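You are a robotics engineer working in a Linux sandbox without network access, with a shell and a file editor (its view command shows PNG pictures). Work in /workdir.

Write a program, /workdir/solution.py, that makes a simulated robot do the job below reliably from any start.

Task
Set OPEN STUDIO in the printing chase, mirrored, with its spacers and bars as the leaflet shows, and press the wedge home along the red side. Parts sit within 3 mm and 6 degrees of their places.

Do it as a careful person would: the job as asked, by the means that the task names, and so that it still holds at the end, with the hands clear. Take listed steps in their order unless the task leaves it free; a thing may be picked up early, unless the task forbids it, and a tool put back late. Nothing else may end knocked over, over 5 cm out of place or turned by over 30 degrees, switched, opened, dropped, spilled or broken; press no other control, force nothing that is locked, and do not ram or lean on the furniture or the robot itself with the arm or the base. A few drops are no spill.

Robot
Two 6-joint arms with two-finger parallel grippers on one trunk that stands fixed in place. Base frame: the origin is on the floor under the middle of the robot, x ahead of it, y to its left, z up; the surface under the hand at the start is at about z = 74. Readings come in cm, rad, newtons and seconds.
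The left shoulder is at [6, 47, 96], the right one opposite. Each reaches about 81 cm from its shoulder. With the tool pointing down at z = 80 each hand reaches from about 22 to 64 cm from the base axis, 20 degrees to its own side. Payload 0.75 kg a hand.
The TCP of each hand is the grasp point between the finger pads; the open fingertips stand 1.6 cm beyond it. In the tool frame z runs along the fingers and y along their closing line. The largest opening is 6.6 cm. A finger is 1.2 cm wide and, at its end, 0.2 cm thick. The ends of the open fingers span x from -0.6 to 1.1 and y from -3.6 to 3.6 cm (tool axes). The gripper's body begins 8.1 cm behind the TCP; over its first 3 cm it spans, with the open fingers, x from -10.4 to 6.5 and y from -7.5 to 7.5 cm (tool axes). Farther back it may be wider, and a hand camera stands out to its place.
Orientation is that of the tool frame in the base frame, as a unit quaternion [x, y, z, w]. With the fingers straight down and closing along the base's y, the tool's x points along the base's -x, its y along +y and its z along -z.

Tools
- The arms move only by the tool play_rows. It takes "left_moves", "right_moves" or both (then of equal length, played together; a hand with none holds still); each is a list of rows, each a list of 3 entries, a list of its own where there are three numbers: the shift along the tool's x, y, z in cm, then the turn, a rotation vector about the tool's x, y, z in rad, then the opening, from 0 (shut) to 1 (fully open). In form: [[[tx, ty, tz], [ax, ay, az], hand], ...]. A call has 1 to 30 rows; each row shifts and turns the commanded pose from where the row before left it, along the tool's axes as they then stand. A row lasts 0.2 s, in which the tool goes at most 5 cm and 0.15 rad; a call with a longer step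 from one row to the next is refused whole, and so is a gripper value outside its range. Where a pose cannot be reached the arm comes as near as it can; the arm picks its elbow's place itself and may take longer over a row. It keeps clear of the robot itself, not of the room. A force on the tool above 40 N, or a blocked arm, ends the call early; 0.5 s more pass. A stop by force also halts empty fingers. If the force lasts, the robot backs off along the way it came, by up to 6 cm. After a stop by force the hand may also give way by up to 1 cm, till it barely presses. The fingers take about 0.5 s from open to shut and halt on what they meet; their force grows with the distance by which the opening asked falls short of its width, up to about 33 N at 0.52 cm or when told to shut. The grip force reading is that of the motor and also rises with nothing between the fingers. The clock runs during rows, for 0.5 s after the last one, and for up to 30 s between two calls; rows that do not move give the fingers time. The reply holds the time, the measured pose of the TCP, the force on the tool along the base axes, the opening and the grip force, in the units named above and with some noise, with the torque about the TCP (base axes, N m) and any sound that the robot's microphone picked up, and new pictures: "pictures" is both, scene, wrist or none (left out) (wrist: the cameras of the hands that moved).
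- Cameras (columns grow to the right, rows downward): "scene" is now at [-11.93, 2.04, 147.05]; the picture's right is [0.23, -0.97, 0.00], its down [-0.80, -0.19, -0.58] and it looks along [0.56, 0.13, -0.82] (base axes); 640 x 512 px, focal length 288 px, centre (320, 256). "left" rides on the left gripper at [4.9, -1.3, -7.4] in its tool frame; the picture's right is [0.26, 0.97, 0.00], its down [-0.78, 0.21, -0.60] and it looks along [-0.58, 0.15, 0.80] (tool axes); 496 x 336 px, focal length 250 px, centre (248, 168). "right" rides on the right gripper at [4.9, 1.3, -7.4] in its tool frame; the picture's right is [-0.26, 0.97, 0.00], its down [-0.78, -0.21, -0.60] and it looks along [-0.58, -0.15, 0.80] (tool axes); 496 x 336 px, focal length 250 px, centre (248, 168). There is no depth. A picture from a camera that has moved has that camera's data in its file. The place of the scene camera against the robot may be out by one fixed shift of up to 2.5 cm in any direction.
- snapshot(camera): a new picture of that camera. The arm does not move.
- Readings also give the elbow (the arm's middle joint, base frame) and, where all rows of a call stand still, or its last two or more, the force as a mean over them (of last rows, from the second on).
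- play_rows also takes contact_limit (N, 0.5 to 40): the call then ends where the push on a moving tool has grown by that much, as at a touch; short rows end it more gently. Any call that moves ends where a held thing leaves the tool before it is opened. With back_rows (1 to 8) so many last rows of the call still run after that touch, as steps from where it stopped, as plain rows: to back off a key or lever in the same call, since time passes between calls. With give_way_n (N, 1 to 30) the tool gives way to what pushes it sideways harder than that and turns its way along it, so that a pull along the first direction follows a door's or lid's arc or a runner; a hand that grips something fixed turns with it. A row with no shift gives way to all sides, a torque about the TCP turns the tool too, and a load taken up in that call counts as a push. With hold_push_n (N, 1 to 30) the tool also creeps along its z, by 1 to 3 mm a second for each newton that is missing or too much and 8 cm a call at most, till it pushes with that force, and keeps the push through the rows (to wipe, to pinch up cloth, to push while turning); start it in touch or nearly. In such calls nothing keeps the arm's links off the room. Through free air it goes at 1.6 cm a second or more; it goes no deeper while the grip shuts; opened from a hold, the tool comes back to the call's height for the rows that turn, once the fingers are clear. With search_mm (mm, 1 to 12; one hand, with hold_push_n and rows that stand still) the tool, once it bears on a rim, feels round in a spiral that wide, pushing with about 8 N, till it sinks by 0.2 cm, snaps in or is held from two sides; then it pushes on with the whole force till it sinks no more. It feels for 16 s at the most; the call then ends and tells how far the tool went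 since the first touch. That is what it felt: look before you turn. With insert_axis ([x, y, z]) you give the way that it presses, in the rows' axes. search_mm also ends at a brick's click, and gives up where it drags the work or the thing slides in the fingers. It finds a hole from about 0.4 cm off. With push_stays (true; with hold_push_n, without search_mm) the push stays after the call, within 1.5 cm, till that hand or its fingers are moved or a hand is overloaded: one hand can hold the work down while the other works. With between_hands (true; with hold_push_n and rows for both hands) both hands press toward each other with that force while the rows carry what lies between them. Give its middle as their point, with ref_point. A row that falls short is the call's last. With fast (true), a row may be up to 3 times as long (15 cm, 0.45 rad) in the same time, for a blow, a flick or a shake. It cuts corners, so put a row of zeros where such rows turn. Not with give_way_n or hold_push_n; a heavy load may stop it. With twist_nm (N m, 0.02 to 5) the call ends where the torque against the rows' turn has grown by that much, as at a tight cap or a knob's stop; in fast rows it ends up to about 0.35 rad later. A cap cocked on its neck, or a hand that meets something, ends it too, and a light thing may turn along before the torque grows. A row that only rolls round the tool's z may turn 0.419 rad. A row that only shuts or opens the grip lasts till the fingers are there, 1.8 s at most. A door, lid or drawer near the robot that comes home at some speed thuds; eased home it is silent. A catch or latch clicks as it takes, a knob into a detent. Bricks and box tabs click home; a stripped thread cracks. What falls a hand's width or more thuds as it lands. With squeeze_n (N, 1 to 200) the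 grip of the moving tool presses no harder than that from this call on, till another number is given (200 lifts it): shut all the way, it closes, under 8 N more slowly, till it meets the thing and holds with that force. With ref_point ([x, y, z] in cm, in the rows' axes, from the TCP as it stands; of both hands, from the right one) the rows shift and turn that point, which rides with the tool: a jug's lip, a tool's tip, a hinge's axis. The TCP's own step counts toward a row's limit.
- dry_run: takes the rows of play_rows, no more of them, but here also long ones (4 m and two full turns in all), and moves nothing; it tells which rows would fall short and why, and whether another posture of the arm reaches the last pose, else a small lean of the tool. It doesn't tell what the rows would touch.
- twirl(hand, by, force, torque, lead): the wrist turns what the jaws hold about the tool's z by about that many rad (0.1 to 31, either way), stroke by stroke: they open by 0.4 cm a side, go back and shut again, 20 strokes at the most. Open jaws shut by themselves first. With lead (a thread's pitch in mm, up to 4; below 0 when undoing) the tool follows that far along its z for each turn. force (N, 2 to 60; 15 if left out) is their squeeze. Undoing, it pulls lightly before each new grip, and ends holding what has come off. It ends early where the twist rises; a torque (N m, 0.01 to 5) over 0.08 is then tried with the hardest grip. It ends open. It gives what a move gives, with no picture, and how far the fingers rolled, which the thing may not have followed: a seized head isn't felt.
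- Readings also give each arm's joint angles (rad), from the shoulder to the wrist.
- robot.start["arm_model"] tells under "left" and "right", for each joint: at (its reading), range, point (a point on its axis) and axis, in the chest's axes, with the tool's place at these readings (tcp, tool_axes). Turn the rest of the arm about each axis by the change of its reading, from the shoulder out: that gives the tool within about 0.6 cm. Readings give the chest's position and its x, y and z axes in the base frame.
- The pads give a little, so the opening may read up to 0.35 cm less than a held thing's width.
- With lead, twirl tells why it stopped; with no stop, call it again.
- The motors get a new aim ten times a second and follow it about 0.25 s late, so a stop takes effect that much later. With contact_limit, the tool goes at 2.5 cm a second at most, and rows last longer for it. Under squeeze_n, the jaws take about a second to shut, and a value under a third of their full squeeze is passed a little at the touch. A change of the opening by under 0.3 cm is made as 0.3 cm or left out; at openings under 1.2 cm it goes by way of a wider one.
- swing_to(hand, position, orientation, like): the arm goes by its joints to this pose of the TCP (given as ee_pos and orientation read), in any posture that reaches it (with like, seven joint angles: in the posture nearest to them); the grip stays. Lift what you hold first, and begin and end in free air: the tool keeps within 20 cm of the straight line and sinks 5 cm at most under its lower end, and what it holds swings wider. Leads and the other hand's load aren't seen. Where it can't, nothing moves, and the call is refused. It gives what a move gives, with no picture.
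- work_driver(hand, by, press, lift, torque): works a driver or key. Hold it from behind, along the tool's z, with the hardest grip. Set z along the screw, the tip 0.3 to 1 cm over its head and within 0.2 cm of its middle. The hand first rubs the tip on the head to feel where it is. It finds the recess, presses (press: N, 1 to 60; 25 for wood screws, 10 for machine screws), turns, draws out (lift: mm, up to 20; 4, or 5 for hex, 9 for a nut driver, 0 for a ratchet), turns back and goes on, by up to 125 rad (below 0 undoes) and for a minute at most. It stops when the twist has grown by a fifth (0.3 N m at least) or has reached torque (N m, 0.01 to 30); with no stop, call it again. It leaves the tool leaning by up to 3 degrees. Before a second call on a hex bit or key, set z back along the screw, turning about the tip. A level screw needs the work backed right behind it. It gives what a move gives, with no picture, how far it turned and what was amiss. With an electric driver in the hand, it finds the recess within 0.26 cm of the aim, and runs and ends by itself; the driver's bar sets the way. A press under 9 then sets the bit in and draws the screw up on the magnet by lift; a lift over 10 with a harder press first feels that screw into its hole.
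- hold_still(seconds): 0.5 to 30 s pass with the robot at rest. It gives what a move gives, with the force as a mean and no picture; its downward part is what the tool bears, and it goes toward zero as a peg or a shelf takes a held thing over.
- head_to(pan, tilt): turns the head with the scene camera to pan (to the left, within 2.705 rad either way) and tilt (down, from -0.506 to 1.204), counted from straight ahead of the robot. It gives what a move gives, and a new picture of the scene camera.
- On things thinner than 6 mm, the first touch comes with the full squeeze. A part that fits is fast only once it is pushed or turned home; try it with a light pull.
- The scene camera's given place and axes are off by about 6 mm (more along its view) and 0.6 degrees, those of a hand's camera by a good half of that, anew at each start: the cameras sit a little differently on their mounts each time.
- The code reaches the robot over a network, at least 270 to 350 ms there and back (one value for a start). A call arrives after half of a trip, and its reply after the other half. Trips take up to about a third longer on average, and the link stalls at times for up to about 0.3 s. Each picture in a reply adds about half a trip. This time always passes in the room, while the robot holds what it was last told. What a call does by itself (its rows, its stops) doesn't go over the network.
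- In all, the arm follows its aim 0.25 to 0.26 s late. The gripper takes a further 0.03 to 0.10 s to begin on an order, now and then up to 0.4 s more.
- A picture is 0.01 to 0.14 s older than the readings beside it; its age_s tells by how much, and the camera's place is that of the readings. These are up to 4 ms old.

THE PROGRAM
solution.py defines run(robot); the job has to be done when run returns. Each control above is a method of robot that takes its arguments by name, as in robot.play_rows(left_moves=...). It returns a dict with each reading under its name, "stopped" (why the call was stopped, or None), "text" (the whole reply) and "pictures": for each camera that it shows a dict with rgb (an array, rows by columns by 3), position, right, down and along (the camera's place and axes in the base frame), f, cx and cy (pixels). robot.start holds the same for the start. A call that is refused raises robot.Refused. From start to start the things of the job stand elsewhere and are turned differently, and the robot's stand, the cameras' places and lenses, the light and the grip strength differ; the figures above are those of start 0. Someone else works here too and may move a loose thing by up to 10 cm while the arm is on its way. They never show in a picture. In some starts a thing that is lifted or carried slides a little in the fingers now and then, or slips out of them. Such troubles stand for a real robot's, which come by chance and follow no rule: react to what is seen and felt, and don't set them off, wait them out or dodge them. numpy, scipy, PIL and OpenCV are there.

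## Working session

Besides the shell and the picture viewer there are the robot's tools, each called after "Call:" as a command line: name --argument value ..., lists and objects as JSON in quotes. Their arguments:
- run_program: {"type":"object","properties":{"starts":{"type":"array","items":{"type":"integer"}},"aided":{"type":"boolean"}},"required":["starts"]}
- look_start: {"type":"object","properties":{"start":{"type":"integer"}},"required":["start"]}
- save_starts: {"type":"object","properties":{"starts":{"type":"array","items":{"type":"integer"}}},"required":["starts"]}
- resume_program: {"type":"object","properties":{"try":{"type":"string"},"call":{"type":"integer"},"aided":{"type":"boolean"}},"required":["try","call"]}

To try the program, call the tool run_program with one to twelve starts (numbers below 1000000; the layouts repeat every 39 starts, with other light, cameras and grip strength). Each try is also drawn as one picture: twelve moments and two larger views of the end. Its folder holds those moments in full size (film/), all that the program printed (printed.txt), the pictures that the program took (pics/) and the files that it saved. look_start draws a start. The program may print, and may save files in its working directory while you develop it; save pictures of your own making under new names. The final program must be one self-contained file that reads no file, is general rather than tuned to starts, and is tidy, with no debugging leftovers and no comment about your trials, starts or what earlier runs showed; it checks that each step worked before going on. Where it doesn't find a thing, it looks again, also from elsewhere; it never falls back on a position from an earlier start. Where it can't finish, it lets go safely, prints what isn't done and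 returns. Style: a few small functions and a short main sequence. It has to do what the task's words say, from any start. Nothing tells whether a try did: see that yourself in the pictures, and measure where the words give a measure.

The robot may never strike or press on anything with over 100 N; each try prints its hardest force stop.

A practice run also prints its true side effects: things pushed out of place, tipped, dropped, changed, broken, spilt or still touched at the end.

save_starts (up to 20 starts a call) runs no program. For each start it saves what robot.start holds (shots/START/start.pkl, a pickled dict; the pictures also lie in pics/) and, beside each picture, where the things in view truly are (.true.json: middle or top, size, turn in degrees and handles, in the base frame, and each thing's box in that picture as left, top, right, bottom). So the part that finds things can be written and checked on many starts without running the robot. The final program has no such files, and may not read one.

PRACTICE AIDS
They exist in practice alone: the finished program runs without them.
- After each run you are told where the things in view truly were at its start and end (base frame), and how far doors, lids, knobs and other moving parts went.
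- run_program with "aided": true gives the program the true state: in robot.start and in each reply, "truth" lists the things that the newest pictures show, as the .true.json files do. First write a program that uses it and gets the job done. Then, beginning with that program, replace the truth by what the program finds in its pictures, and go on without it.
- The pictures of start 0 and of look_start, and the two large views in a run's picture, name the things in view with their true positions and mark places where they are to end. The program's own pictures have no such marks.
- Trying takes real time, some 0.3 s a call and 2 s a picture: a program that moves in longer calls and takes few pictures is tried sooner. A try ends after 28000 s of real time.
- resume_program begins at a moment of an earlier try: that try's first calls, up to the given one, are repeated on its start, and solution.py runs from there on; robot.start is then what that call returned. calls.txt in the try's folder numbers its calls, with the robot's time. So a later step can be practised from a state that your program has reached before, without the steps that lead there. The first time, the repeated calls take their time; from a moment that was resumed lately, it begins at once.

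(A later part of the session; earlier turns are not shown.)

```bash
cd /workdir && ls && cat src/p7_plan.py
```

```text
an1.py
an10.py
an100.py
an101.py
an102.py
an103.py
an104.py
an105.py
an11.py
an12.py
an13.py
an14.py
an15.py
an16.py
an2.py
an20.py
an21.py
an22.py
an23.py
an24.py
an25.py
an3.py
an30.py
an31.py
an32.py
an33.py
an34.py
an35.py
an36.py
an37.py
an38.py
an39.py
an4.py
an40.py
an41.py
an42.py
an43.py
an44.py
an45.py
an46.py
an47.py
an48.py
an49.py
an5.py
an50.py
an51.py
an52.py
an53.py
an54.py
an55.py
an56.py
an57.py
an58.py
an59.py
an6.py
an7.py
an70.py
an71.py
an72.py
an73.py
an74.py
an75.py
an8.py
an80.py
an81.py
an82.py
an83.py
an84.py
an85.py
an86.py
an87.py
an88.py
an9.py
an90.py
an91.py
an92.py
build.py
calls.py
camerr.py
e.py
e057.txt
e10.py
e11.py
e12.py
e13.py
e14.py
e15.py
e16.py
e17.py
e2.py
e3.py
e4.py
e5.py
e6.py
e7.py
e8.py
e9.py
e_old.py
e_tmp.py
ed.py
final_057.py
finds.pkl
finger.pkl
finger2.pkl
kin0.py
lint.py
loads.pkl
measure.py
mkreplay.py
mont.py
montage.py
o1.txt
o2.txt
off.py
pics
replay.py
res.py
resume.py
rp.py
runs
shades.pkl
shots
show.py
solution.py
src
src_052
src_054
src_055
start0
t_along.py
t_cal.py
t_cal2.py
t_cal3.py
t_cal4.py
t_gauge.py
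t_load.py
t_load2.py
t_seat.py
t_slips.py
tab.py
v
vis0.py
xlib.py


# ---------------------------------------------------------------- planning grips and moves

GRIP_DEPTH = dict(spacer=0.6, bar=0.6, wedge=0.9, I=0.72)   # of the fingertips under the top; other letters: 0.85
HOVER = 3.5                                                 # height over a grip from which a hand looks at it
NEVER = 1000                                                # the cost of what cannot be done


@dataclass
class Move:
    hand: Hand
    grip: np.ndarray        # pose of the hand in the thing's frame
    width: float
    opening: float
    target: np.ndarray      # where the thing is let go
    cost: float


def upright_frame(pose, closing):
    """Axes of a thing renamed so that z points up and y is its given closing axis."""
    up = np.abs(pose[2, :3]).argmax()
    frame, y, z = np.eye(4), np.eye(3)[closing], np.eye(3)[up] * np.sign(pose[2, up])
    frame[:3, :3] = np.c_[np.cross(y, z), y, z]
    return frame


def grip_choices(kind, pose, square=False, shallow=False):
    """Poses of the hand in the frame of a thing that lies as given, with the width and cost of each.

    Square grips close exactly along the thing's y and lean little; the others also serve at the edge of reach.
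    """
    shape, choices = SHAPES[kind], []
    for closing in (1,) if square else range(3):
        if closing == np.abs(pose[2, :3]).argmax() or shape.half[closing] > 2:
            continue
        frame = upright_frame(pose, closing)
        length, width, top = shape.half @ np.abs(frame[:3, :3])
        offsets = np.linspace(-1, 1, 5) * 4.5 if length > 4 else np.linspace(-1, 1, 3) * max(length - 0.7, 0.2)
        pitches, rolls, skews = range(-8, 9), np.arctan(np.linspace(-0.33, 0.33, 5) / width), (-0.25, 0, 0.25)
        leans = (range(-4, 5), (0,), (0,)) if square else (pitches, rolls, skews)
        offset, pitch, roll, skew, flip, rise = grid(offsets, *leans, (0, np.pi), (0, 0.3, 0.45)[:1 + 2 * shallow]).T
        height = np.minimum(max(top - GRIP_DEPTH.get(kind, 0.85), 0.7 - top) + rise, top - 0.3)
        tips = shift(np.outer(offset, X) + np.outer(height, Z))
        tools = turn(Z, skew) @ turn(Y, pitch * rad(7.5)) @ turn(X, roll) @ turn(Z, flip) @ DOWN
        costs = 0.05 * pitch ** 2 + 12 * np.abs(roll) * width + 10 * np.abs(skew) + 0.6 * np.abs(offset) / offsets[-1]
        choices.append((frame @ tips @ tools @ FROM_TIPS, np.full(len(costs), 2 * width), costs + 4 * rise))
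    return [np.concatenate(column) for column in zip(*choices)]


def reach_cost(hand, poses):
    """Nothing for poses well within an arm's reach, more near its limits, and NEVER beyond them or at the trunk."""
    joints = hand.joints_for(poses)
    slack = np.minimum(joints - JOINT_MIN, JOINT_MAX - joints).min(-1)
    at_trunk = norm(np.maximum(apply(poses, HAND_CORNERS) - ROBOT_BODY.boxes[0, 1], 0), axis=-1).min(-1) < 2.4
    return np.where((slack > 0.02) & ~at_trunk, 1.5 * np.maximum(1 - slack / 0.25, 0), NEVER)


def approach(pose, grip, heights):
    """Poses of the hand at heights over a grip, along the thing's own upward axis."""
    return pose @ shift(np.outer(heights, upright_frame(pose, 0)[:3, 2])) @ grip


def way_in(hand, thing, grip, width):
    """The cost of how tightly the fingers pass to a grip and shut past its neighbours, and the best opening."""
    poses, ways = approach(thing.pose, grip, (0, 1, 2, HOVER)), []
    for spare in (2.6, 1.7, 1.1, 0.7):
        ways.append((hand.clearance(poses, hand_balls(width + spare)).min(), width + spare))
        if not 0.1 - spare / 2 < ways[-1][0] < spare / 3:
            break
    gap, opening = max(ways)
    if gap <= 0.15:
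        return NEVER, opening
    beside = hand.clearance(poses[:1], hand_balls(width - 0.8), [thing])[0]
    return 8 * max(0.6 - gap, 0) + 8 * max(0.3 - beside, 0), opening


def lift_needed(hand, thing, pose, width, gap=0.1):
    """How far over its seat a thing must be let go for the fingers to clear the chase and what is in it.

    A neighbour that stands out into the seat is pushed along, so the thing is taken as standing beside it.
    """
    world, lifts = hand.world, np.arange(0.1, 1.5 if thing.kind == "bar" else 1, 0.05)
    overlap = min(misfit(world, world.forme[-1], layout()[len(world.forme) - 1][1])[0], 0) if world.forme else 0
    poses = shift(np.outer(lifts, Z) + overlap * world.chase.pose[:3, 0]) @ pose
    clear = np.all([hand.clearance(poses, hand_balls(width + more), [thing]) > least
                    for more, least in ((0.3, gap), (0.7, gap + 0.05))], 0)
    return lifts[clear.argmax()] if clear.any() else NEVER


def cheapest(world, thing, choices, ending, least=0):
    """The cheapest move by one of the grips; ending(hand, grip, width) gives the cost and place of its release."""
    grips, widths, costs = choices
    for failure in thing.failures:
        costs = costs + 3 * np.exp(-3 * ((thing.pose @ grips - failure)[:, :3, :3] ** 2).sum((1, 2)))
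    options = [(cost, hand, grip, width) for hand in world.hands if not hand.held
               for cost, grip, width in zip(costs + reach_cost(hand, thing.pose @ grips), grips, widths)]
    best = Move(None, None, 0, 0, None, NEVER)
    for cost, hand, grip, width in sorted(options, key=FIRST)[:1500]:
        if cost + least >= best.cost:
            break
        tightness, opening = way_in(hand, thing, grip, width)
        if cost + tightness + least < best.cost:
            release, target = ending(hand, grip, width)
            best = min(best, Move(hand, grip, width, opening, target, cost + tightness + release), key=BY_COST)
    return best


def seats_for(kind, seat):
    return [target for target in seat @ SHAPES[kind].alike if target[2, 2] > 0.5]


def plan_seating(world, thing, seat):
    """The best single move that takes a thing to its seat in the chase."""
    def ending(hand, grip, width):
        cost, target = min(((2 * reach_cost(hand, target @ grip), target) for target in seats_for(thing.kind, seat)),
                           key=FIRST)
        return cost + (3 * lift_needed(hand, thing, target @ grip, width) if cost < NEVER else 0), target
    if not thing.upright:
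        return Move(None, None, 0, 0, None, NEVER)
    return cheapest(world, thing, grip_choices(thing.kind, thing.pose, True, world.in_chase(thing)), ending)


def free_spots(world, thing, orientation):
    """Poses in which a thing can be put down on the bare table, well clear of the others and of the chase's way."""
    shape, home = thing.shape, world.home[:3, 3]
    places = grid(np.arange(max(home[0] - 22, 25), home[0] + 4, 3.5), home[1] + np.arange(-42, 43, 3.5), (TABLE,))
    poses = (shift(places + Z * shape.height(orientation))[:, None] @ turn(Z, rad(np.arange(0, 360, 45)))
             @ orientation).reshape(-1, 4, 4)
    points = apply(poses, grid(np.linspace(-1, 1, 2 + int(shape.half[0])), (-1, 1), (-1, 1)) * shape.half)
    solids = Solids(world.placed(thing) + [(SHAPES["chase"], work_place(world)), (ROBOT_BODY, UPRIGHT)])
    gaps = np.array([solids.distance(outline * (1, 1, 0) + (TABLE + 0.4) * Z).min() for outline in points])
    return poses[(gaps > 2.8) & (points[..., 0].min(1) > home[0] - 24.5)]


def work_place(world):
    """Where the chase is filled: drawn toward the robot, so that the hands reach it upright."""
    return shift(-np.clip(world.home[0, 3] - 37, 0, 17) * X) @ world.home


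def seating_costs(world, thing, poses, seat):
    """Cost of the move to its seat for a thing in each of these poses, going by reach alone.

    A thing on its side is the easier to set upright the more it faces the robot.
    """
    kind, alike = thing.kind, thing.shape.alike
    poses = poses @ alike[(poses[0] @ alike)[:, 2, 2].argmax()]
    best = 40 + poses[:, :3, 2] @ (3, 0, -15) + 0.2 * norm(poses[:, :2, 3] - seat[:2, 3], axis=1)
    for hand, target in itertools.product(world.hands, seats_for(kind, seat) * int(poses[0, 2, 2] > 0.9)):
        grips, _, costs = grip_choices(kind, poses[0], square=True)
        costs = costs + 2 * reach_cost(hand, target @ grips)
        for k in np.argsort(costs)[:6]:
            best = np.minimum(best, costs[k] + reach_cost(hand, poses @ grips[k]))
    return best


def staging_targets(world, thing, seat):
    """Poses in which a thing may be put down, and what each leaves to be done.

    A small thing on its side is rolled nearly a quarter turn between a grip and a release that lean opposite ways;
    a wedge on its head is tipped till it lies down.
    """
    level = shift(-thing.position) @ levelled(thing.pose)
    wedge = thing.kind == "wedge"
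    rolled = level[2, 2] < -0.7 if wedge else thing.shape.radius < 4 and not thing.upright
    spins = [0 * Z] + [axis for axis in np.r_[np.eye(3), -np.eye(3)] if rolled and abs(level[2, :3] @ axis) < 0.5]
    targets, later = [], []
    for spin in spins:
        spots = free_spots(world, thing, level @ turn(spin, np.pi / 2))
        if len(spots):
            costs = handover_costs if wedge and abs(spots[0, 2, 1]) > 0.7 else seating_costs
            targets += list(spots @ turn(spin, -0.7 if wedge else -0.2))
            later += list(costs(world, thing, spots, seat))
    if not targets:
        raise Trouble("no free place on the table")
    targets = np.array(targets)
    targets[:, 2, 3] = TABLE + thing.shape.height(targets) + 0.1
    distances = norm(targets[:, :3, 3] - thing.position, axis=1)
    return targets, later + 0.03 * distances + 3 * thing.staged * (distances < 5)


def plan_staging(world, thing, seat):
    """The best move that puts a thing down where, and turned as, it is easier to take to its seat."""
    targets, later = staging_targets(world, thing, seat)

    def ending(hand, grip, width):
        costs = np.where((targets @ grip)[:, 2, 2] < -0.62, later, NEVER)
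        near = np.argsort(costs)[:300]
        costs = costs[near] + reach_cost(hand, targets[near] @ grip)
        for k in np.argsort(costs)[:5]:
            poses = shift(np.outer((0, HOVER), Z)) @ targets[near[k]] @ grip
            if hand.clearance(poses, hand_balls(width + 1), [thing]).min() > 0.15:
                return costs[k], targets[near[k]]
        return NEVER, None
    choices = grip_choices(thing.kind, thing.pose, shallow=world.in_chase(thing))
    return cheapest(world, thing, choices, ending, later.min() + 0.5)


def handover_ending(world, wedge, pose, seat):
    """Cost and place, by the grip, of holding a lying wedge out half raised for the other hand to take by its top."""
    level = shift(-pose[:3, 3]) @ levelled(pose)
    raised = max(level @ turn(X, rad([-55, 55])), key=lambda pose: pose[2, 2])
    places = grid((28, 33, 38, 43), world.chase.position[1] + np.array([-26, -21, -16, 16, 21]), (TABLE + 4.5,))
    targets = (shift(places)[:, None] @ turn(Z, rad(np.arange(0, 360, 15))) @ raised).reshape(-1, 4, 4)
    takes, _, leans = grip_choices("wedge", UPRIGHT, square=True)
    later = {}
    for hand in world.hands:
        seating = np.min([reach_cost(hand, target @ takes) for target in seats_for("wedge", seat)], 0)
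        later[hand.other] = (leans + 2 * seating + reach_cost(hand, targets[:, None] @ takes)
                             + NEVER * (targets[:, 1, 2:3] * hand.side > -0.35))

    def ending(hand, grip, _):
        apart = (takes[:, 0, 3] - grip[0, 3]) * np.sign(grip[0, 3]) < -5.5
        apart &= (takes[:, 0, 2] - grip[0, 2]) * np.sign(grip[0, 3]) > -0.15
        costs = (later[hand][:, apart].min(1, initial=NEVER) + reach_cost(hand, targets @ grip)
                 + 0.03 * norm(targets[:, :3, 3] - wedge.position, axis=1))
        for k in np.argsort(costs)[:min(16, (costs < NEVER).sum())]:
            take = takes[apart][later[hand][k, apart].argmin()]
            ways = (approach(targets[k], grip, [0]), grip), (approach(targets[k], take, (0, HOVER)), take)
            if all(hand.clearance(poses, hand.balls(OPENING, (wedge.shape, inv(tool))), [wedge]).min() > 1.4
                   for poses, tool in ways):
                return costs[k], targets[k]
        return NEVER, None
    return ending


def end_grips(pose):
    """The grips by which a lying wedge leaves room for a second hand."""
    grips, widths, costs = grip_choices("wedge", pose)
    return grips, widths, costs + NEVER * (np.abs(grips[:, 0, 3]) < 3)


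def plan_handover(world, wedge, seat):
    """The best move that holds a wedge out for the other hand, if it lies on its side."""
    if abs(wedge.pose[2, 1]) < 0.7:
        return Move(None, None, 0, 0, None, NEVER)
    return cheapest(world, wedge, end_grips(wedge.pose), handover_ending(world, wedge, wedge.pose, seat), 1.5)


def handover_costs(world, wedge, poses, seat):
    """Cost of the handover for a wedge that lies in each of these poses, going by reach with some to spare."""
    ending, (grips, _, costs) = handover_ending(world, wedge, poses[0], seat), end_grips(poses[0])
    around = shift([(-2, 0, 0), (1, 0, 0)])[:, None] @ poses
    return np.min([costs[k] + min(ending(hand, grips[k], 0)[0], 30) + reach_cost(hand, around @ grips[k]).max(0)
                   for hand in world.hands for k in np.argsort(costs)[:12]], 0)


def plan_push(world, path, opening, facing=UPRIGHT, steady=False, touched=None, lean_cost=0.05):
    """Cost, hand and its poses in the chase's frame, for the best way to take the fingertips along a path.

    A steady hand keeps one lean all along.
    """
    inside, ways = [touched] if touched else [thing for thing in world.things if thing.placed] + [world.chase], []
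    pitches = np.arange(-4, 5)
    for hand, flip in itertools.product(world.hands, (UPRIGHT, HALF_TURN)):
        choices = path[:, None] @ facing @ turn(Y, pitches * rad(7.5)) @ flip @ DOWN @ FROM_TIPS
        costs = reach_cost(hand, world.chase.pose @ choices) + lean_cost * pitches ** 2
        costs = np.maximum(costs, costs.max(0) * steady)
        poses = choices[np.arange(len(path)), costs.argmin(1)]
        blocked = hand.clearance(world.chase.pose @ poses, hand_balls(opening), inside).min() < 0.1
        ways.append((costs.min(1).max() - 0.5 * hand.out + NEVER * blocked, hand, poses))
    return min(ways, key=FIRST)


def roomier_place(world, thing):
    """The short shift that slides a thing most freely away from what is round it."""
    ways = [length * np.array([np.cos(angle), np.sin(angle), 0])
            for length in (1, 1.7, 2.5) for angle in heading(world.chase.pose) + rad(np.arange(0, 360, 22.5))]
    outline = apply(thing.pose, grid(*[np.linspace(-0.97, 0.97, 5)] * 3) * thing.shape.half)
    outline[:, 2], solids = outline[:, 2].min() + 1, Solids(world.placed(thing))

    def room(way):
        gaps = [solids.distance(outline + share * way) for share in (0.3, 0.6, 1)]
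        return np.minimum(gaps[-1], 1).mean() + 10 * np.minimum(gaps, 0).mean()
    return max(ways, key=room)


def layout():
    """Kind and pose in the chase of each part, in the order of setting: each row from the right."""
    parts, far = [], INNER[1]
    for row in (("spacer", *"OPEN", "spacer"), ("bar",), tuple("STUDIO"), ("bar",), ("wedge",)):
        right = INNER[0] - 0.15 * (len(row) == 1)
        for kind in row:
            half = SHAPES[kind].half
            parts.append((kind, shift(right - half[0], far - half[1], FLOOR + half[2])))
            right -= 2 * half[0]
        far -= 2 * half[1]
    return parts
```

```bash
cd /workdir && cat src/p8_work.py
```

```text
# ---------------------------------------------------------------- picking up and putting down

PRESS = 0.25                                        # how far a part is sent beyond what it is to touch
TOP_FELT = 1.27                                     # least opening on the wedge's top in a light pinch
SPACER_FELT = 1.635                                 # least opening on an upright spacer in a hard grip
PATIENCE = 150                                      # pictures spent on one aim at the most
FINGER_ROOM = dict(bar=1.25, I=0.85, wedge=0.15)    # how far short of its slot a part is let go


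def hover_over(move, thing):
    """Look at a thing from just over its grip, and once more if it is not quite where it was thought."""
    hand, world = move.hand, move.hand.world
    hand.opening, world.focus = OPENING, thing
    for _ in range(2):
        planned = thing.pose
        hand.travel(approach(thing.pose, move.grip, [HOVER])[0])
        hand.see()
        if thing.seen < world.count or thing not in world.things:
            thing.misses = max(thing.misses, 1)
            raise Trouble(f"the {thing.kind} is not where it was")
        change = twist_between(planned, thing.pose)
        if norm(change[3:]) > 0.4 or not hand.reaches(thing.pose @ move.grip):
            raise Trouble(f"the {thing.kind} lies otherwise than it seemed")
        if norm(change[:3]) < 1:
            break


def pick(move, thing):
    """Go down over a thing and take it."""
    hand, world = move.hand, move.hand.world
    hover_over(move, thing)
    tightness, hand.opening = way_in(hand, thing, move.grip, move.width)
    if tightness >= NEVER:
        raise Trouble(f"no room for the fingers beside the {thing.kind}")
    hover, near, grip = approach(thing.pose, move.grip, (HOVER, 1.5, 0))
    try:
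        hand.settle(near, 0.12)
        if thing.kind == "wedge" and thing.upright:
            check_foot(move, thing)
        hand.settle(grip, 0.12)
        hand.take(thing, move.width)
    except Trouble:
        thing.cramped, thing.gauged = thing.fallen and world.in_chase(thing), False
        thing.failures.append(hover)
        hand.line(hover)
        raise


def check_load(hand):
    """Take a picture and make sure that the thing is still in the fingers."""
    hand.see()
    if abs(hand.width - hand.held_width) > 0.4 or hand.held.seen < hand.world.count:
        raise Trouble(f"the {hand.held.kind} does not sit in the fingers as it should")


def check_foot(move, wedge):
    """Pinch the very edge of a wedge that seems to be upright, for its narrow foot looks much like its top."""
    hand, opening = move.hand, move.hand.opening
    for pose in approach(wedge.pose, move.grip, GRIP_DEPTH["wedge"] - np.arange(-0.6, 0.7, 0.3)):
        hand.settle(pose)
        hand.set_opening(0, squeeze_n=10)
        width = hand.width
        note("!foot", width, inv(wedge.pose) @ hand.pose @ inv(FROM_TIPS))
        hand.set_opening(opening)
        if width > 0.7:
            wedge.detail = np.inf       # no picture is to overrule what was felt
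            break
    if 0.7 < width < TOP_FELT:
        wedge.pose = wedge.pose @ turn(X, np.pi)
        if hand.other.held:
            hand.other.grasp = hand.other.grasp @ turn(X, np.pi)
        raise Trouble("the wedge has its foot on the other side")


def withdraw(hand):
    """Rise from what the fingers have let go or pushed, and look at it."""
    hand.rise(HOVER)
    hand.opening = OPENING
    hand.rise(2.5)
    return hand.see()


def put_down(hand, target):
    """Carry the held thing to a pose on the table, let go and look at it."""
    thing, planned = hand.held, hand.grasp
    hand.travel(shift(HOVER * Z) @ target @ inv(planned))
    hand.see()
    pose = target @ inv(hand.grasp)
    if not (hand.reaches(pose) and hand.clearance(pose[None], hand_balls(OPENING))[0] > 0):
        pose = target @ inv(planned)
        pose[2, 3] += TABLE + 0.1 + thing.shape.height(pose @ hand.grasp) - (pose @ hand.grasp)[2, 3]
    hand.line(shift(0.6 * Z) @ pose)
    hand.line(pose, learn=False)
    hand.release(1.0)
    if abs(hand.pose[2, 1]) > 0.4:      # one finger is under the thing
        hand.rise(2, -hand.pose[:3, 2])
    withdraw(hand)


def stow(hand):
    """Put the held thing down on the nearest free place, the way up that suits the grip."""
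    thing, level = hand.held, levelled(DOWN @ hand.grasp)
    thing.staged = False
    spots = free_spots(hand.world, thing, shift(-level[:3, 3]) @ level)
    spots[:, 2, 3] += 0.1
    poses = spots @ inv(hand.grasp)
    costs = reach_cost(hand, poses) + 0.05 * norm(spots[:, :3, 3] - thing.position, axis=1)
    balls = hand_balls(round(hand.held_width + 1.2, 1))
    clear = (k for k in np.argsort(costs)[:(costs < NEVER).sum()] if hand.clearance(poses[k][None], balls)[0] > 0.1)
    for k in itertools.islice(clear, 0, 60, 4):
        with contextlib.suppress(NoWay):
            return put_down(hand, spots[k])
    raise Trouble(f"no free place for the {thing.kind}")


def restage(world, *things):
    """Move the first of the things that can be gripped to where it is easier to take to its seat."""
    for thing in things:
        world.focus = thing
        move = plan_staging(world, thing, work_place(world) @ dict(layout())[thing.kind])
        note("!stage", thing, thing.pose, move.hand, move.cost, move.target)
        if move.cost < NEVER and not thing.cramped:
            break
    else:
        return drag(world, thing)
    move.hand.make_way()
    pick(move, thing)
    move.hand.rise(HOVER)
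    put_down(move.hand, move.target)
    thing.staged = True


def gauge(world, spacer):
    """Feel how wide a spacer is, for it looks the same when it lies on its side."""
    grips, widths, costs = grip_choices(spacer.kind, spacer.pose)
    across = (widths < 2) & (np.abs(grips[:, :3, 1]).max(1) > 0.999)
    move = cheapest(world, spacer, (grips[across], widths[across], costs[across]), lambda *_: (0, None))
    if move.cost > 4:
        return restage(world, spacer)
    hand = move.hand
    hand.make_way()
    pick(move, spacer)
    hand.set_opening(hand.width + 0.6)      # the first squeeze lines it up, the second tells its width
    hand.set_opening(0)
    note("!gauge", spacer, hand.width, move.width, hand.held_width)
    if (min(hand.width, hand.held_width) > SPACER_FELT) != (move.width > 1.75):
        spacer.pose = spacer.pose @ turn(Y, np.pi / 2)
    hand.release(1)
    hand.rise(HOVER)
    spacer.gauged = True


def hand_over(move, seat):
    """Pass the held wedge to the other hand, which takes it by its top; gives that hand's move to the seat."""
    giver, wedge, world = move.hand, move.hand.held, move.hand.world
    note("!handover", wedge.pose, move.hand, move.cost, move.grip, move.target)
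    giver.travel(move.target @ inv(giver.grasp))
    check_load(giver)
    wedge.held = False
    world.reset(wedge, wedge.pose, TUMBLED * (1.5, 1.5, 2, 0.5, 0.5, 0.5))
    move = plan_seating(world, wedge, seat)
    note("!taking", wedge.pose, move.hand, move.cost, move.grip)
    if move.cost >= NEVER:
        raise Trouble("the other hand cannot take the wedge")
    move.hand.out = True
    pick(move, wedge)
    giver.release(1.5)
    giver.rise(4, -giver.pose[:3, 2])
    giver.park()
    return move


def recover(world):
    """Get the hands free and empty, should a step have gone wrong."""
    for hand in world.hands:
        if hand.held and hand.width < hand.held_width - 0.4:
            thing = hand.held
            note("!dropped", thing, thing.pose)
            hand.release(1)
            thing.misses = 1
        if hand.out and hand.pose[2, 3] < TABLE + 5:
            hand.rise(HOVER)
    for hand in world.hands:
        if hand.held:
            hand.make_way()
            stow(hand)


def persist(aim, tries, step, world, *arguments):
    """Repeat a step till it tells that its aim is met, or till the tries or the patience are used up."""
    cause, count, last = "too many steps", None, world.count + PATIENCE
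    for _ in range(tries):
        if world.count > last:
            break
        try:
            recover(world)
            if count == world.count and world.focus:    # the last try saw nothing new, so look from another side
                look(world, world.focus.position, 12 + 1.5 * world.focus.shape.radius, RANDOM.normal(-0.1, 0.3, 3) + Z)
            count = world.count
            if step(world, *arguments):
                return
        except (Trouble, ValueError, world.robot.Refused) as trouble:
            note("!trouble", trouble, "" if isinstance(trouble, Trouble) else traceback.format_exc())
            print(f"Trying again to {aim}: {trouble}.")
            cause = trouble
            world.doubt()
    raise Trouble(f"could not {aim} ({cause})")


# ---------------------------------------------------------------- pushing with the fingertips

def reach_in(world, path, opening, **manner):
    """Start the fingertips on a path in the chase's frame; gives the hand and its poses from the third on."""
    cost, hand, poses = plan_push(world, np.array(path), opening, **manner)
    if cost > NEVER / 2:
        raise Trouble("no hand reaches there")
    hand.make_way()
    hand.opening = OPENING
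    hand.travel(world.chase.pose @ poses[0])
    hand.see()
    guide = manner.get("touched", world.chase)
    if guide.seen < world.count - 1:
        see_chase(world)
        raise Trouble(f"the {guide.kind} was out of sight")
    poses = world.chase.pose @ poses
    hand.set_opening(opening)
    hand.settle(poses[1])
    return hand, poses[2:]


def see_chase(world):
    """Look at the chase where it should be, or else search for it."""
    place = world.chase.position
    hand, picture = look(world, place, 22)
    if not (picture and world.shown("chase")):
        find_chase(world, hand or world.hands[0], place)


def in_the_way(world, goal):
    """The loose parts that the chase would run into on its way to a goal."""
    way = twist_between(world.chase.pose, goal)
    lane = Solids([(SHAPES["chase"], nudged(world.chase.pose, way * share)) for share in (0.5, 1)])
    return [thing for thing in world.loose() if lane.distance(apply(thing.pose, thing.shape.corners)).min() < 1.5]


def slide(hand, end, goal, down=0):
    """Move the chase to a goal with a hand that has to go to a pose for that, and ease off."""
    hand.shove(end, down)
    hand.world.slide_chase(shift((hand.pose[:3, 3] - end[:3, 3]) * (1, 1, 0)) @ goal, 0.7)
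    hand.ease(0 * Z)


def draw_chase(world):
    """Take the empty chase by its red wall and draw it to the work place; True once it is there."""
    see_chase(world)
    goal, wall = work_place(world), shift(0, -INNER[1] - 0.6, FLOOR + 0.35)
    note("!chase", world.chase.pose, goal)
    if norm(twist_between(world.chase.pose, goal) * (1, 0.4, 0, 0, 0, 10)) < 1.4:
        return True
    if obstacles := in_the_way(world, goal):
        return restage(world, *obstacles)
    path = [shift(5 * Z) @ wall, shift(1.5 * Z) @ wall, wall, inv(world.chase.pose) @ goal @ wall]
    hand, (grip, end) = reach_in(world, path, 3.4, steady=True)
    hand.settle(grip, 0.2)
    hand.set_opening(0, squeeze_n=200)
    if hand.width > 0.7:
        slide(hand, end, goal)
    hand.set_opening(3.4)
    hand.rise(5)
    return False


def push_chase(world):
    """Push the chase back to where it stood, with two fingertips on its red wall; True once it is there."""
    see_chase(world)
    goal, wall = shift(-0.5 * X) @ world.home, shift(0, -INNER[1] - 1.9, 0.75 - RIM)
    note("!chase", world.chase.pose, goal)
    if world.chase.position[0] > goal[0, 3] - 1.5:
        return True
    if obstacles := in_the_way(world, goal):
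        return restage(world, *obstacles)
    before, there = wall @ shift(-0.9 * Y), inv(world.chase.pose) @ goal @ wall
    path = [shift(5 * Z) @ before, shift(1.6 * Z) @ before, before, there, there @ shift(2 * Y)]
    hand, (down, end, _) = reach_in(world, path, OPENING, facing=turn(Z, np.pi / 2) @ turn(Y, -0.39))
    hand.line(down)
    slide(hand, end, goal, down=2)
    hand.rise(0.9, 0.5 * Z - X)
    hand.rise(5)
    return False


def drag(world, thing):
    """Press the shut fingertips on a thing that cannot be gripped, and slide it to where it has more room."""
    way, top = roomier_place(world, thing), thing.position + thing.shape.height(thing.pose) * Z
    stations = top + np.outer((4, 1, 0), Z)
    path = shift(apply(inv(world.chase.pose), np.r_[stations, [top + way * (1 + 0.3 / norm(way))]]))
    facing = min((turn(Z, angle) for angle in rad([0, 90, 45, 135])),
                 key=lambda facing: plan_push(world, path, 0, facing, True, thing)[0])
    note("!drag", thing, thing.pose, way)
    hand, poses = reach_in(world, path, 0, facing=facing, steady=True, touched=thing)
    touch, end = shift(-0.4 * Z) @ poses
    hand.line(touch, stride=0.4, learn=False)
    hand.shove(end, down=2)
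    hand.ease(0 * Z)
    thing.cramped = False
    world.reset(thing, shift(way) @ thing.pose, TUMBLED * (2, 2, 0.5, 0.5, 0.5, 1.5))
    withdraw(hand)


def misfit(world, thing, slot):
    """Shift and turn of a part from its slot, in the chase's frame."""
    twists = [twist_between(slot, inv(world.chase.pose) @ pose) for pose in thing.pose @ thing.shape.alike]
    return min(twists, key=lambda twist: norm(twist[3:]))


def sits(world, thing, slot):
    """Whether a part is on the chase's floor and near enough to its slot to be pushed home."""
    limits = dict(bar=(0.45, 2.0, 0.3, 0.3, 0.04, 0.12), wedge=(0.45, 0.6, 0.9, 0.3, 0.05, 0.05),
                  I=(1.2, 1.15, 0.35, 0.2, 0.25, 0.3))
    off = np.abs(misfit(world, thing, slot)) / limits.get(thing.kind, (1.2, 0.8, 0.35, 0.2, 0.25, 0.3))
    return off.max() < (1 if thing is world.forme[-1] else 1.5) and thing.misses < 2


def check_part(hand, thing):
    """Rise from a part in the chase, and see from there and from the red side how it lies."""
    first = withdraw(hand)
    _, second = look(hand.world, thing.position, 11 + 1.3 * thing.shape.radius, (-0.8, 0, 1), [hand, hand.other])
    hand.world.examine(thing, first, second or first)


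def push_bar(world, bar, slot):
    """Push a bar up against its row with the back of one finger, nearer to the end that lags."""
    off = misfit(world, bar, slot)
    x, home = -np.clip(100 * off[5], -3, 3), slot[1, 3] - bar.shape.half[1]
    start = home + off[1] + x * off[5] - 0.75
    stations = (start, 5), (start, 1.45), (start + 1.1, 1.35), (start + 0.6, 0.8), (home - 0.1, 0.85), (home - 1, 1)
    hand, poses = reach_in(world, shift([(x, y - 2, FLOOR + z) for y, z in stations]), 4.0)
    for pose in poses:
        hand.line(pose, stride=0.4, learn=False)
    world.slide_chase(world.chase.pose, 0.2)
    world.lodge(bar, slot @ shift(0, -0.1, 0))
    withdraw(hand)
    note("!pushed", bar, misfit(world, bar, slot), bar.seen == world.count, true_misfit(bar.kind, slot))


def press_wedge(world, wedge, slot):
    """Press straight down on the wedge with the shut fingertips, harder and harder, till it snaps home."""
    off = misfit(world, wedge, slot)
    top = (RANDOM.uniform(-3, 3) * wedge.pressed, off[1], wedge.shape.half[2] + max(off[2], 0))
    hand, (touch,) = reach_in(world, slot @ shift(top + np.outer((4, 0.7, 0), Z)), 0, lean_cost=1)
    hand.line(touch, learn=False)
    wedge.pressed = True
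    for force in range(6, 40, 4):
        pressed = hand.bear(touch, -force * Z)
        note("!press", force, inv(world.chase.pose) @ hand.pose @ inv(FROM_TIPS), hand.reply[hand.name + "_wrist_force"])
        if world.snapped or not pressed or norm((hand.pose - touch)[:3, 3] * (1, 0.5, 0.6)) > 0.5:
            break
    hand.ease(0 * Z)
    world.lodge(wedge, slot @ shift(0, -0.15, 0.05))
    check_part(hand, wedge)
    note("!pressed", misfit(world, wedge, slot), wedge.seen == world.count, true_misfit("wedge", slot))


# ---------------------------------------------------------------- setting the parts

def seat_of(kind, slot):
    """Where in the chase a part is let go."""
    return slot @ shift(0, -FINGER_ROOM.get(kind, 0), 0)


def way_to_seat(world, hand, seat, lift):
    """Poses in the chase's frame that bring the held part down beside its seat, then up against its neighbours."""
    half, (x, y, _) = hand.held.shape.half, seat[:3, 3]
    if half[0] > 4:         # a long part goes in one end first
        end = shift(half[0] * hand.side, 0, -half[2])
        tilted, side = seat @ end @ turn(Y, 0.09 * hand.side) @ inv(end), hand.side * X
        return [shift(-0.3 * side + 2.7 * Z) @ tilted, shift(-0.3 * side + 0.5 * Z) @ tilted,
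                shift((0.15 + PRESS) * side + 0.5 * Z) @ tilted, shift(0.2 * side + lift * Z) @ seat]
    outlines = [apply(inv(world.chase.pose) @ part.pose, part.shape.corners) for part in world.things if part.placed]
    edge = min([corners[:, 0].min() for corners in outlines if abs(corners[:, 1].mean() - y) < 1.2], default=INNER[0])
    bar = min([corners[:, 1].min() for corners in outlines if corners[:, 1].mean() > y + 1.2], default=INNER[1])
    left, near = np.clip(edge - half[0] - x, -1.5, 0) - 0.42, np.clip(bar - half[1] - y - 0.25, -0.9, -0.45)
    steps = [(left, near, 2.7), (left, near, lift + 0.1), (PRESS, PRESS, lift)]
    if x - half[0] < 1 - INNER[0]:      # the last of a row meets its neighbour while still over the rim
        steps[1:] = (left, near, 1.65), (PRESS, near, 1.55), (PRESS, near, lift), (0, -0.1, lift)
    elif half[0] < 0.7:                 # a narrow letter would tip if it fell, so it is stood on the floor
        steps = [(left, -0.1, 2.7), (left, -0.1, 0.4), (0.15, 0, 0.25), (PRESS, 0, -PRESS)]
    return list(shift(steps) @ seat)


def line_up(world, move, seat, turned):
    """Hover over a seat and see how the held part sits in the fingers; gives the hand's poses from there on."""
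    hand, thing = move.hand, move.hand.held
    for attempt in range(3):
        hover = world.chase.pose @ way_to_seat(world, hand, seat, 0)[0] @ turned @ inv(hand.grasp)
        if attempt and norm(twist_between(hand.pose, hover) * (1, 1, 1, 8, 8, 8)) < 0.8:
            break
        hand.make_way()
        hand.travel(hover)
        check_load(hand)
        if not (attempt or world.shown("chase")):
            see_chase(world)
    to_hand = turned @ inv(hand.grasp)
    seated = world.chase.pose @ seat @ to_hand
    lift = min(lift_needed(hand, thing, seated, move.width, gap) + more for gap, more in ((0.1, 0), (-0.05, 0.4)))
    poses = world.chase.pose @ np.array(way_to_seat(world, hand, seat, min(lift, 1.5))) @ to_hand
    if lift >= NEVER or not hand.reaches(poses).all():
        raise Trouble(f"the {thing.kind} cannot be set with this grip")
    return poses


def seat_part(world, move, seat):
    """Take the held part to its seat, pack it against its neighbours and let go."""
    hand, thing = move.hand, move.hand.held
    poses = line_up(world, move, seat, inv(world.chase.pose @ seat) @ move.target)
    for pose in poses[:2]:
        hand.settle(pose)
    for pose in poses[2:]:
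        hand.line(pose, stride=0.4, learn=False)
        note("pushed", inv(world.chase.pose) @ thing.pose, hand.reply[hand.name + "_wrist_force"])
    push = (poses[-1] - poses[-2])[:3, 3] * (1, 1, 0)
    hand.ease(-0.16 * push / norm(push) - 0.06 * Z)
    note("eased", inv(world.chase.pose) @ thing.pose, hand.reply[hand.name + "_wrist_force"])
    hand.release(0.5)
    world.slide_chase(world.chase.pose, 0.1)
    world.lodge(thing, seat @ shift(-0.1 * (thing.shape.radius < 4), -0.05, 0.05))
    check_part(hand, thing)


def fetch(world, kind, slot):
    """Take one step toward having a part of this kind in its slot."""
    seat = seat_of(kind, slot)
    loose = [thing for thing in world.all(kind) if not thing.placed]
    if world.lacks(kind):
        traces = [thing for thing in (*loose, world.focus)
                  if thing and thing.kind == kind and not (thing.sure and thing in world.things)]
        return search(world, [kind], traces[0].position if traces else world.home[:3, 3])
    strays = [thing for thing in world.loose() if thing.sure and world.in_chase(thing)]
    if strays and (len(strays) > 1 or strays[0].kind != kind):
        return restage(world, *sorted(strays, key=lambda thing: thing.position @ (4, -1, -9)))    # last in, first out
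    choices = [thing for thing in strays or loose if thing.sure]
    plan = plan_handover if kind == "wedge" and not choices[0].upright else plan_seating
    move, thing = min(((plan(world, thing, world.chase.pose @ seat), thing) for thing in choices),
                      key=lambda pair: pair[0].cost)
    if kind == "spacer" and not thing.gauged:
        return gauge(world, thing)
    if move.cost > (NEVER - 1 if thing.staged else 6):
        return restage(world, thing)
    move.hand.make_way()
    pick(move, thing)
    move.hand.rise(HOVER)
    if plan is plan_handover:
        move = hand_over(move, world.chase.pose @ seat)
    world.snapped = False
    seat_part(world, move, seat)
    note("!set", thing, move.hand, move.cost, misfit(world, thing, slot), thing.seen == world.count, true_misfit(kind, slot))
    return world.forme.append(thing)


def check_row(world):
    """Count a part that does not sit in the row being set as loose again, and those after it too."""
    first = max([number + 1 for number, thing in enumerate(world.forme[:-1]) if thing.kind == "bar"], default=0)
    for number, (thing, (_, slot)) in enumerate(zip(world.forme, layout())):
        note("!earlier" if not sits(world, thing, slot) else "", thing, thing.misses, misfit(world, thing, slot))
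        if number >= first and not sits(world, thing, slot):
            for later in world.forme[number:]:
                later.placed = later.gauged = False
            del world.forme[number:]
            return


def set_part(world, number):
    """Work on a part of the forme; True once it sits in its slot, a bar against its row, the wedge home."""
    checkpoint(world)
    if world.snapped and len(world.forme) == len(layout()):
        return True
    check_row(world)
    if len(world.forme) <= number:
        return fetch(world, *layout()[len(world.forme)])
    thing, (kind, slot) = world.forme[number], layout()[number]
    if kind == "bar" and misfit(world, thing, slot)[1] < -0.33:
        return push_bar(world, thing, slot)
    return press_wedge(world, thing, slot) if kind == "wedge" else True


def withdraw_arms(world):
    """Put down whatever is still held and move both hands clear of the work."""
    recover(world)
    for hand in sorted(world.hands, key=lambda hand: not hand.out):
        hand.park()
    return True


# ---------------------------------------------------------------- the job

def fill_chase(world):
    """Find the things, bring the chase within easy reach and set the parts in the leaflet's order."""
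    persist("find the things", 3, survey, world)
    persist("draw the chase nearer", 12, draw_chase, world)
    for number, (kind, _) in enumerate(layout()):
        persist(f"set the {kind}, part {number + 1} of {len(layout())}", 24, set_part, world, number)


def return_chase(world):
    """Push the chase back to its place, and see that the wedge has stayed home."""
    if world.home is not None:
        persist("push the chase back", 8, push_chase, world)
    if len(world.forme) == len(layout()):
        persist("keep the wedge home", 6, set_part, world, len(layout()) - 1)


def clear_hands(world):
    persist("move the hands clear", 3, withdraw_arms, world)


def run(robot):
    world = World(robot)
    for work in (fill_chase, return_chase, clear_hands):
        try:
            work(world)
        except Exception as trouble:        # whatever has failed, the hands are still to be cleared
            note("!failed", traceback.format_exc())
            print(f"Not done: {trouble}.")
```

```bash
cd /workdir && cat t_seat.py; cat off.py; cat measure.py; cat e057.txt | head -3
```

```text
from off import *
np.set_printoptions(precision=2,suppress=True,linewidth=150)
for call in (273,):
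  for dx,dy,da in ((0,0,0),(0,-.3,0),(-.4,0,0),(-.7,-.5,0),(0,-.2,.1),(0,-.2,-.1),(.3,-.4,0),(.3,-.4,.15),(.3,-.4,-.15)):
    w=world_at('058_start325',call);sp=[t for t in w.all('spacer') if not t.placed][0];kind,slot=layout()[5]
    sp.pose=shift(28,18,74.85)
    N=w.forme[-1];N.pose=nudged(N.pose,np.r_[w.chase.pose[:3,:3]@(dx,dy,0),0,0,da])
    seat=w.chase.pose@seat_of(kind,slot);out=[]
    for forme in (w.forme,[]):
        w.forme=forme;m=plan_seating(w,sp,seat)
        out+=['cost %.2f'%m.cost,m.hand and (m.hand.name,fmt(m.grip),round(float(lift_needed(m.hand,sp,m.target@m.grip,m.width)),2))]
    print(call,misfit(w,N,layout()[4][1])[[0,1,5]],*out)
"""offline helpers: exec the source parts, load recorded runs"""
import sys,glob,pickle,json,time,cv2,numpy as np
sys.path.insert(0,'/workdir');import build
exec(compile(build.source()+open('/workdir/src/dev.py').read(),'sol','exec'))
def load(run):
    run=run if run.startswith('/') else '/workdir/runs/'+run
    calls=pickle.load(open(run+'/rec.pkl','rb'));files={n:sorted(glob.glob(f'{run}/pics/*_{n}.png'),key=lambda f:int(f.split('/')[-1].split('_')[0])) for n in ('left','right','scene')}
    for name,kw,r in calls:
        for n,p in r['pictures'].items():
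            p['file']=files[n].pop(0)
    return calls
class Lazy(dict):
    def __missing__(s,k):
        if k=='rgb': return cv2.imread(s['file'])[...,::-1].copy()
        raise KeyError(k)
def reply(c):
    r=dict(c[2]);r['pictures']={n:Lazy(p) for n,p in r['pictures'].items()};return r
class Fake:
    def __init__(s,calls): s.start=reply(calls[0])
def draw(picture,placed,scale=2,colour=(0,255,0),base=None):
    im=base if base is not None else cv2.resize(np.uint8(np.clip(picture.image,0,255))[...,::-1],None,fx=scale,fy=scale,interpolation=cv2.INTER_CUBIC).copy()
    for k,(sh,pose) in enumerate(placed):
        pts,_,_=edge_points(picture,sh,pose,placed[:k]+placed[k+1:],3)
        for p in picture.project(apply(pose,pts)): cv2.circle(im,tuple(int(v) for v in (p+.5)*scale),1,colour,-1)
    return im
def tile(ims,cols,path):
    ims=list(ims)+[ims[0]*0]*(-len(ims)%cols);cv2.imwrite(path,np.vstack([np.hstack(ims[i:i+cols]) for i in range(0,len(ims),cols)]))
def pictures(run):
    calls=load(run);robot=Fake(calls);world=World(robot);hands={h.name:h for h in world.hands};out=[]
    for n,h in hands.items(): h.study(robot.start['pictures'][n])
    for k,c in enumerate(calls):
        if not c[2]['pictures'] or k==0: continue
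        r=reply(c);n=list(r['pictures'])[0];h=hands[n];h.read(r);p=h.study(r['pictures'][n])
        ray=p.pose[:3,:3]@(0,-.22,.975);p.aimed=p.eye+ray*(75-p.eye[2])/ray[2];out.append(p)
    return out
def zoom(p,shape,pose,others=(),size=380,raw=False):
    pts,sp,to=edge_points(p,shape,pose,list(others));px,nm=edge_pixels(p,pose,pts,sp);off,st=edge_offsets(p,px,nm,to,2)
    c=p.project(apply(pose,shape.corners));lo,hi=c.min(0),c.max(0);mid=(lo+hi)/2;s=size/((hi-lo).max()+14)
    A=np.array([[s,0,size/2-s*mid[0]],[0,s,size/2-s*mid[1]]]);im=cv2.warpAffine(np.uint8(np.clip(p.image,0,255))[...,::-1].copy(),A,(size,size),flags=cv2.INTER_CUBIC)
    if not raw:
        for q,o,t in zip(px,off,st): cv2.circle(im,tuple(int(round(v)) for v in A@np.r_[q,1]),1,(255,0,255) if t<.25 else (0,255,0) if abs(o)<.9 else (255,255,0),-1)
    return im
class Run:
    def __init__(s,run):
        s.name=run;s.calls=load(run);s.snaps={n['call']:n for n in pickle.load(open(f'/workdir/runs/{run}/snaps.pkl','rb'))}
    def picture(s,call,before=False):
        n=s.snaps[call];hp=n['hand_before' if before else 'hand_pose'];p=Picture(reply(s.calls[call])['pictures'][n['hand']],hp@n['mount']);p.mask_fingers(hp,n['width']);p.sort_colours(n['wood']);return p
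    def things(s,call,before=False):
        n=s.snaps[call];g=n['grasp_before' if before else 'grasp']
        return [(k,sl,(n['hand_before' if before else 'hand_pose']@g if h and g is not None else P),h,pl) for k,sl,P,h,pl in n['before' if before else 'things']]
    def overlay(s,call,scale=1,raw=False):
        p=s.picture(call);im=draw(p,[] if raw else [(SHAPES[k],P) for k,_,P,_,_ in s.things(call)],scale);cv2.putText(im,str(call),(4,14),0,.5,(0,255,255),1);return im
def world_at(run,call):
    C=pickle.load(open(f'/workdir/runs/{run}/rec.pkl','rb'));K=pickle.load(open(f'/workdir/runs/{run}/checks.pkl','rb'))
    class R: start=C[call][2]
    return restore(R,K[call])
"""python3 measure.py FILE : rows 'start: x y z yaw; ...' in the listing's order (chase first)"""
import sys,numpy as np
NAMES='spacer O P E N spacer bar S T U D I O bar wedge'.split()
W=dict(spacer=1.8,O=2.7,P=2.4,E=2.1,N=2.8,S=2.2,T=2.3,U=2.5,D=2.6,I=1.3,bar=13.6,wedge=13.6)
DEP=dict(bar=1.7,wedge=1.4);ZS=dict(spacer=75.2,bar=75.2,wedge=75.75)
slots=[];far=5.8
for row in (['spacer',*'OPEN','spacer'],['bar'],list('STUDIO'),['bar'],['wedge']):
    r=6.8;d=DEP.get(row[0],3.4)
    for k in row: slots.append((k,r-W[k]/2,far-d/2));r-=W[k]
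    far-=d
for line in open(sys.argv[1]):
    s,rest=line.split(':');P=[np.array(p.split(),float) for p in rest.split(';')];c=P[0];a=np.radians(c[3])
    R=np.array([[np.cos(a),np.sin(a)],[-np.sin(a),np.cos(a)]]);used=set();worst=(0,'');wa=wz=0
    for k,p in zip(NAMES,P[1:]):
        l=R@(p[:2]-c[:2]);d,i=min((np.hypot(l[0]-x,l[1]-y),i) for i,(kk,x,y) in enumerate(slots) if kk==k);used.add(i)
        per=360 if k in 'PETUD' else 180
        worst=max(worst,(round(d,2),k,np.round(l-slots[i][1:],2).tolist()));wa=max(wa,abs((p[3]-c[3]+per/2)%per-per/2));wz=max(wz,abs(p[2]-ZS.get(k,75.6)))
    print(s,'slots',len(used),'worst shift',worst,'turn',wa,'z',round(wz,2))
306: 42.3 -2.2 74.8 -91; 46.5 3.6 75.2 89; 41.4 3.3 75.6 89; 46.3 -3.4 75.6 -91; 46.4 -1.2 75.6 -91; 46.4 1.3 75.6 89; 46.2 -8.2 75.2 -91; 38.7 -2.0 75.2 -91; 41.1 -7.9 75.6 89; 41.2 -5.6 75.6 -91; 41.2 -3.2 75.6 -91; 41.3 -0.7 75.6 -91; 41.3 1.3 75.6 89; 46.3 -6.0 75.6 89; 43.8 -2.2 75.2 -91; 37.1 -2.1 75.8 -91
307: 51.6 4.2 74.8 -90; 55.7 10.1 75.2 -90; 50.6 9.6 75.6 90; 55.7 3.0 75.6 -90; 55.7 5.3 75.6 -90; 55.7 7.7 75.6 -90; 55.7 -1.8 75.2 -90; 48.0 4.2 75.2 -90; 50.6 -1.6 75.6 90; 50.6 0.6 75.6 -90; 50.6 3.0 75.6 -90; 50.6 5.6 75.6 -90; 50.6 7.6 75.6 90; 55.7 0.5 75.6 -90; 53.1 4.1 75.2 -90; 46.5 4.2 75.8 -90
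308: 51.9 5.0 74.8 -91; 56.1 10.9 75.2 -91; 51.0 10.5 75.6 -91; 56.0 3.8 75.6 -91; 56.0 6.1 75.6 -91; 56.1 8.5 75.6 -91; 55.9 -1.0 75.2 -91; 48.4 5.2 75.2 -91; 50.8 -0.7 75.6 89; 50.8 1.6 75.6 -91; 50.9 4.0 75.6 -91; 50.9 6.5 75.6 -91; 51.0 8.5 75.6 -91; 55.9 1.3 75.6 89; 53.5 5.0 75.2 -91; 46.8 5.2 75.8 -91
```

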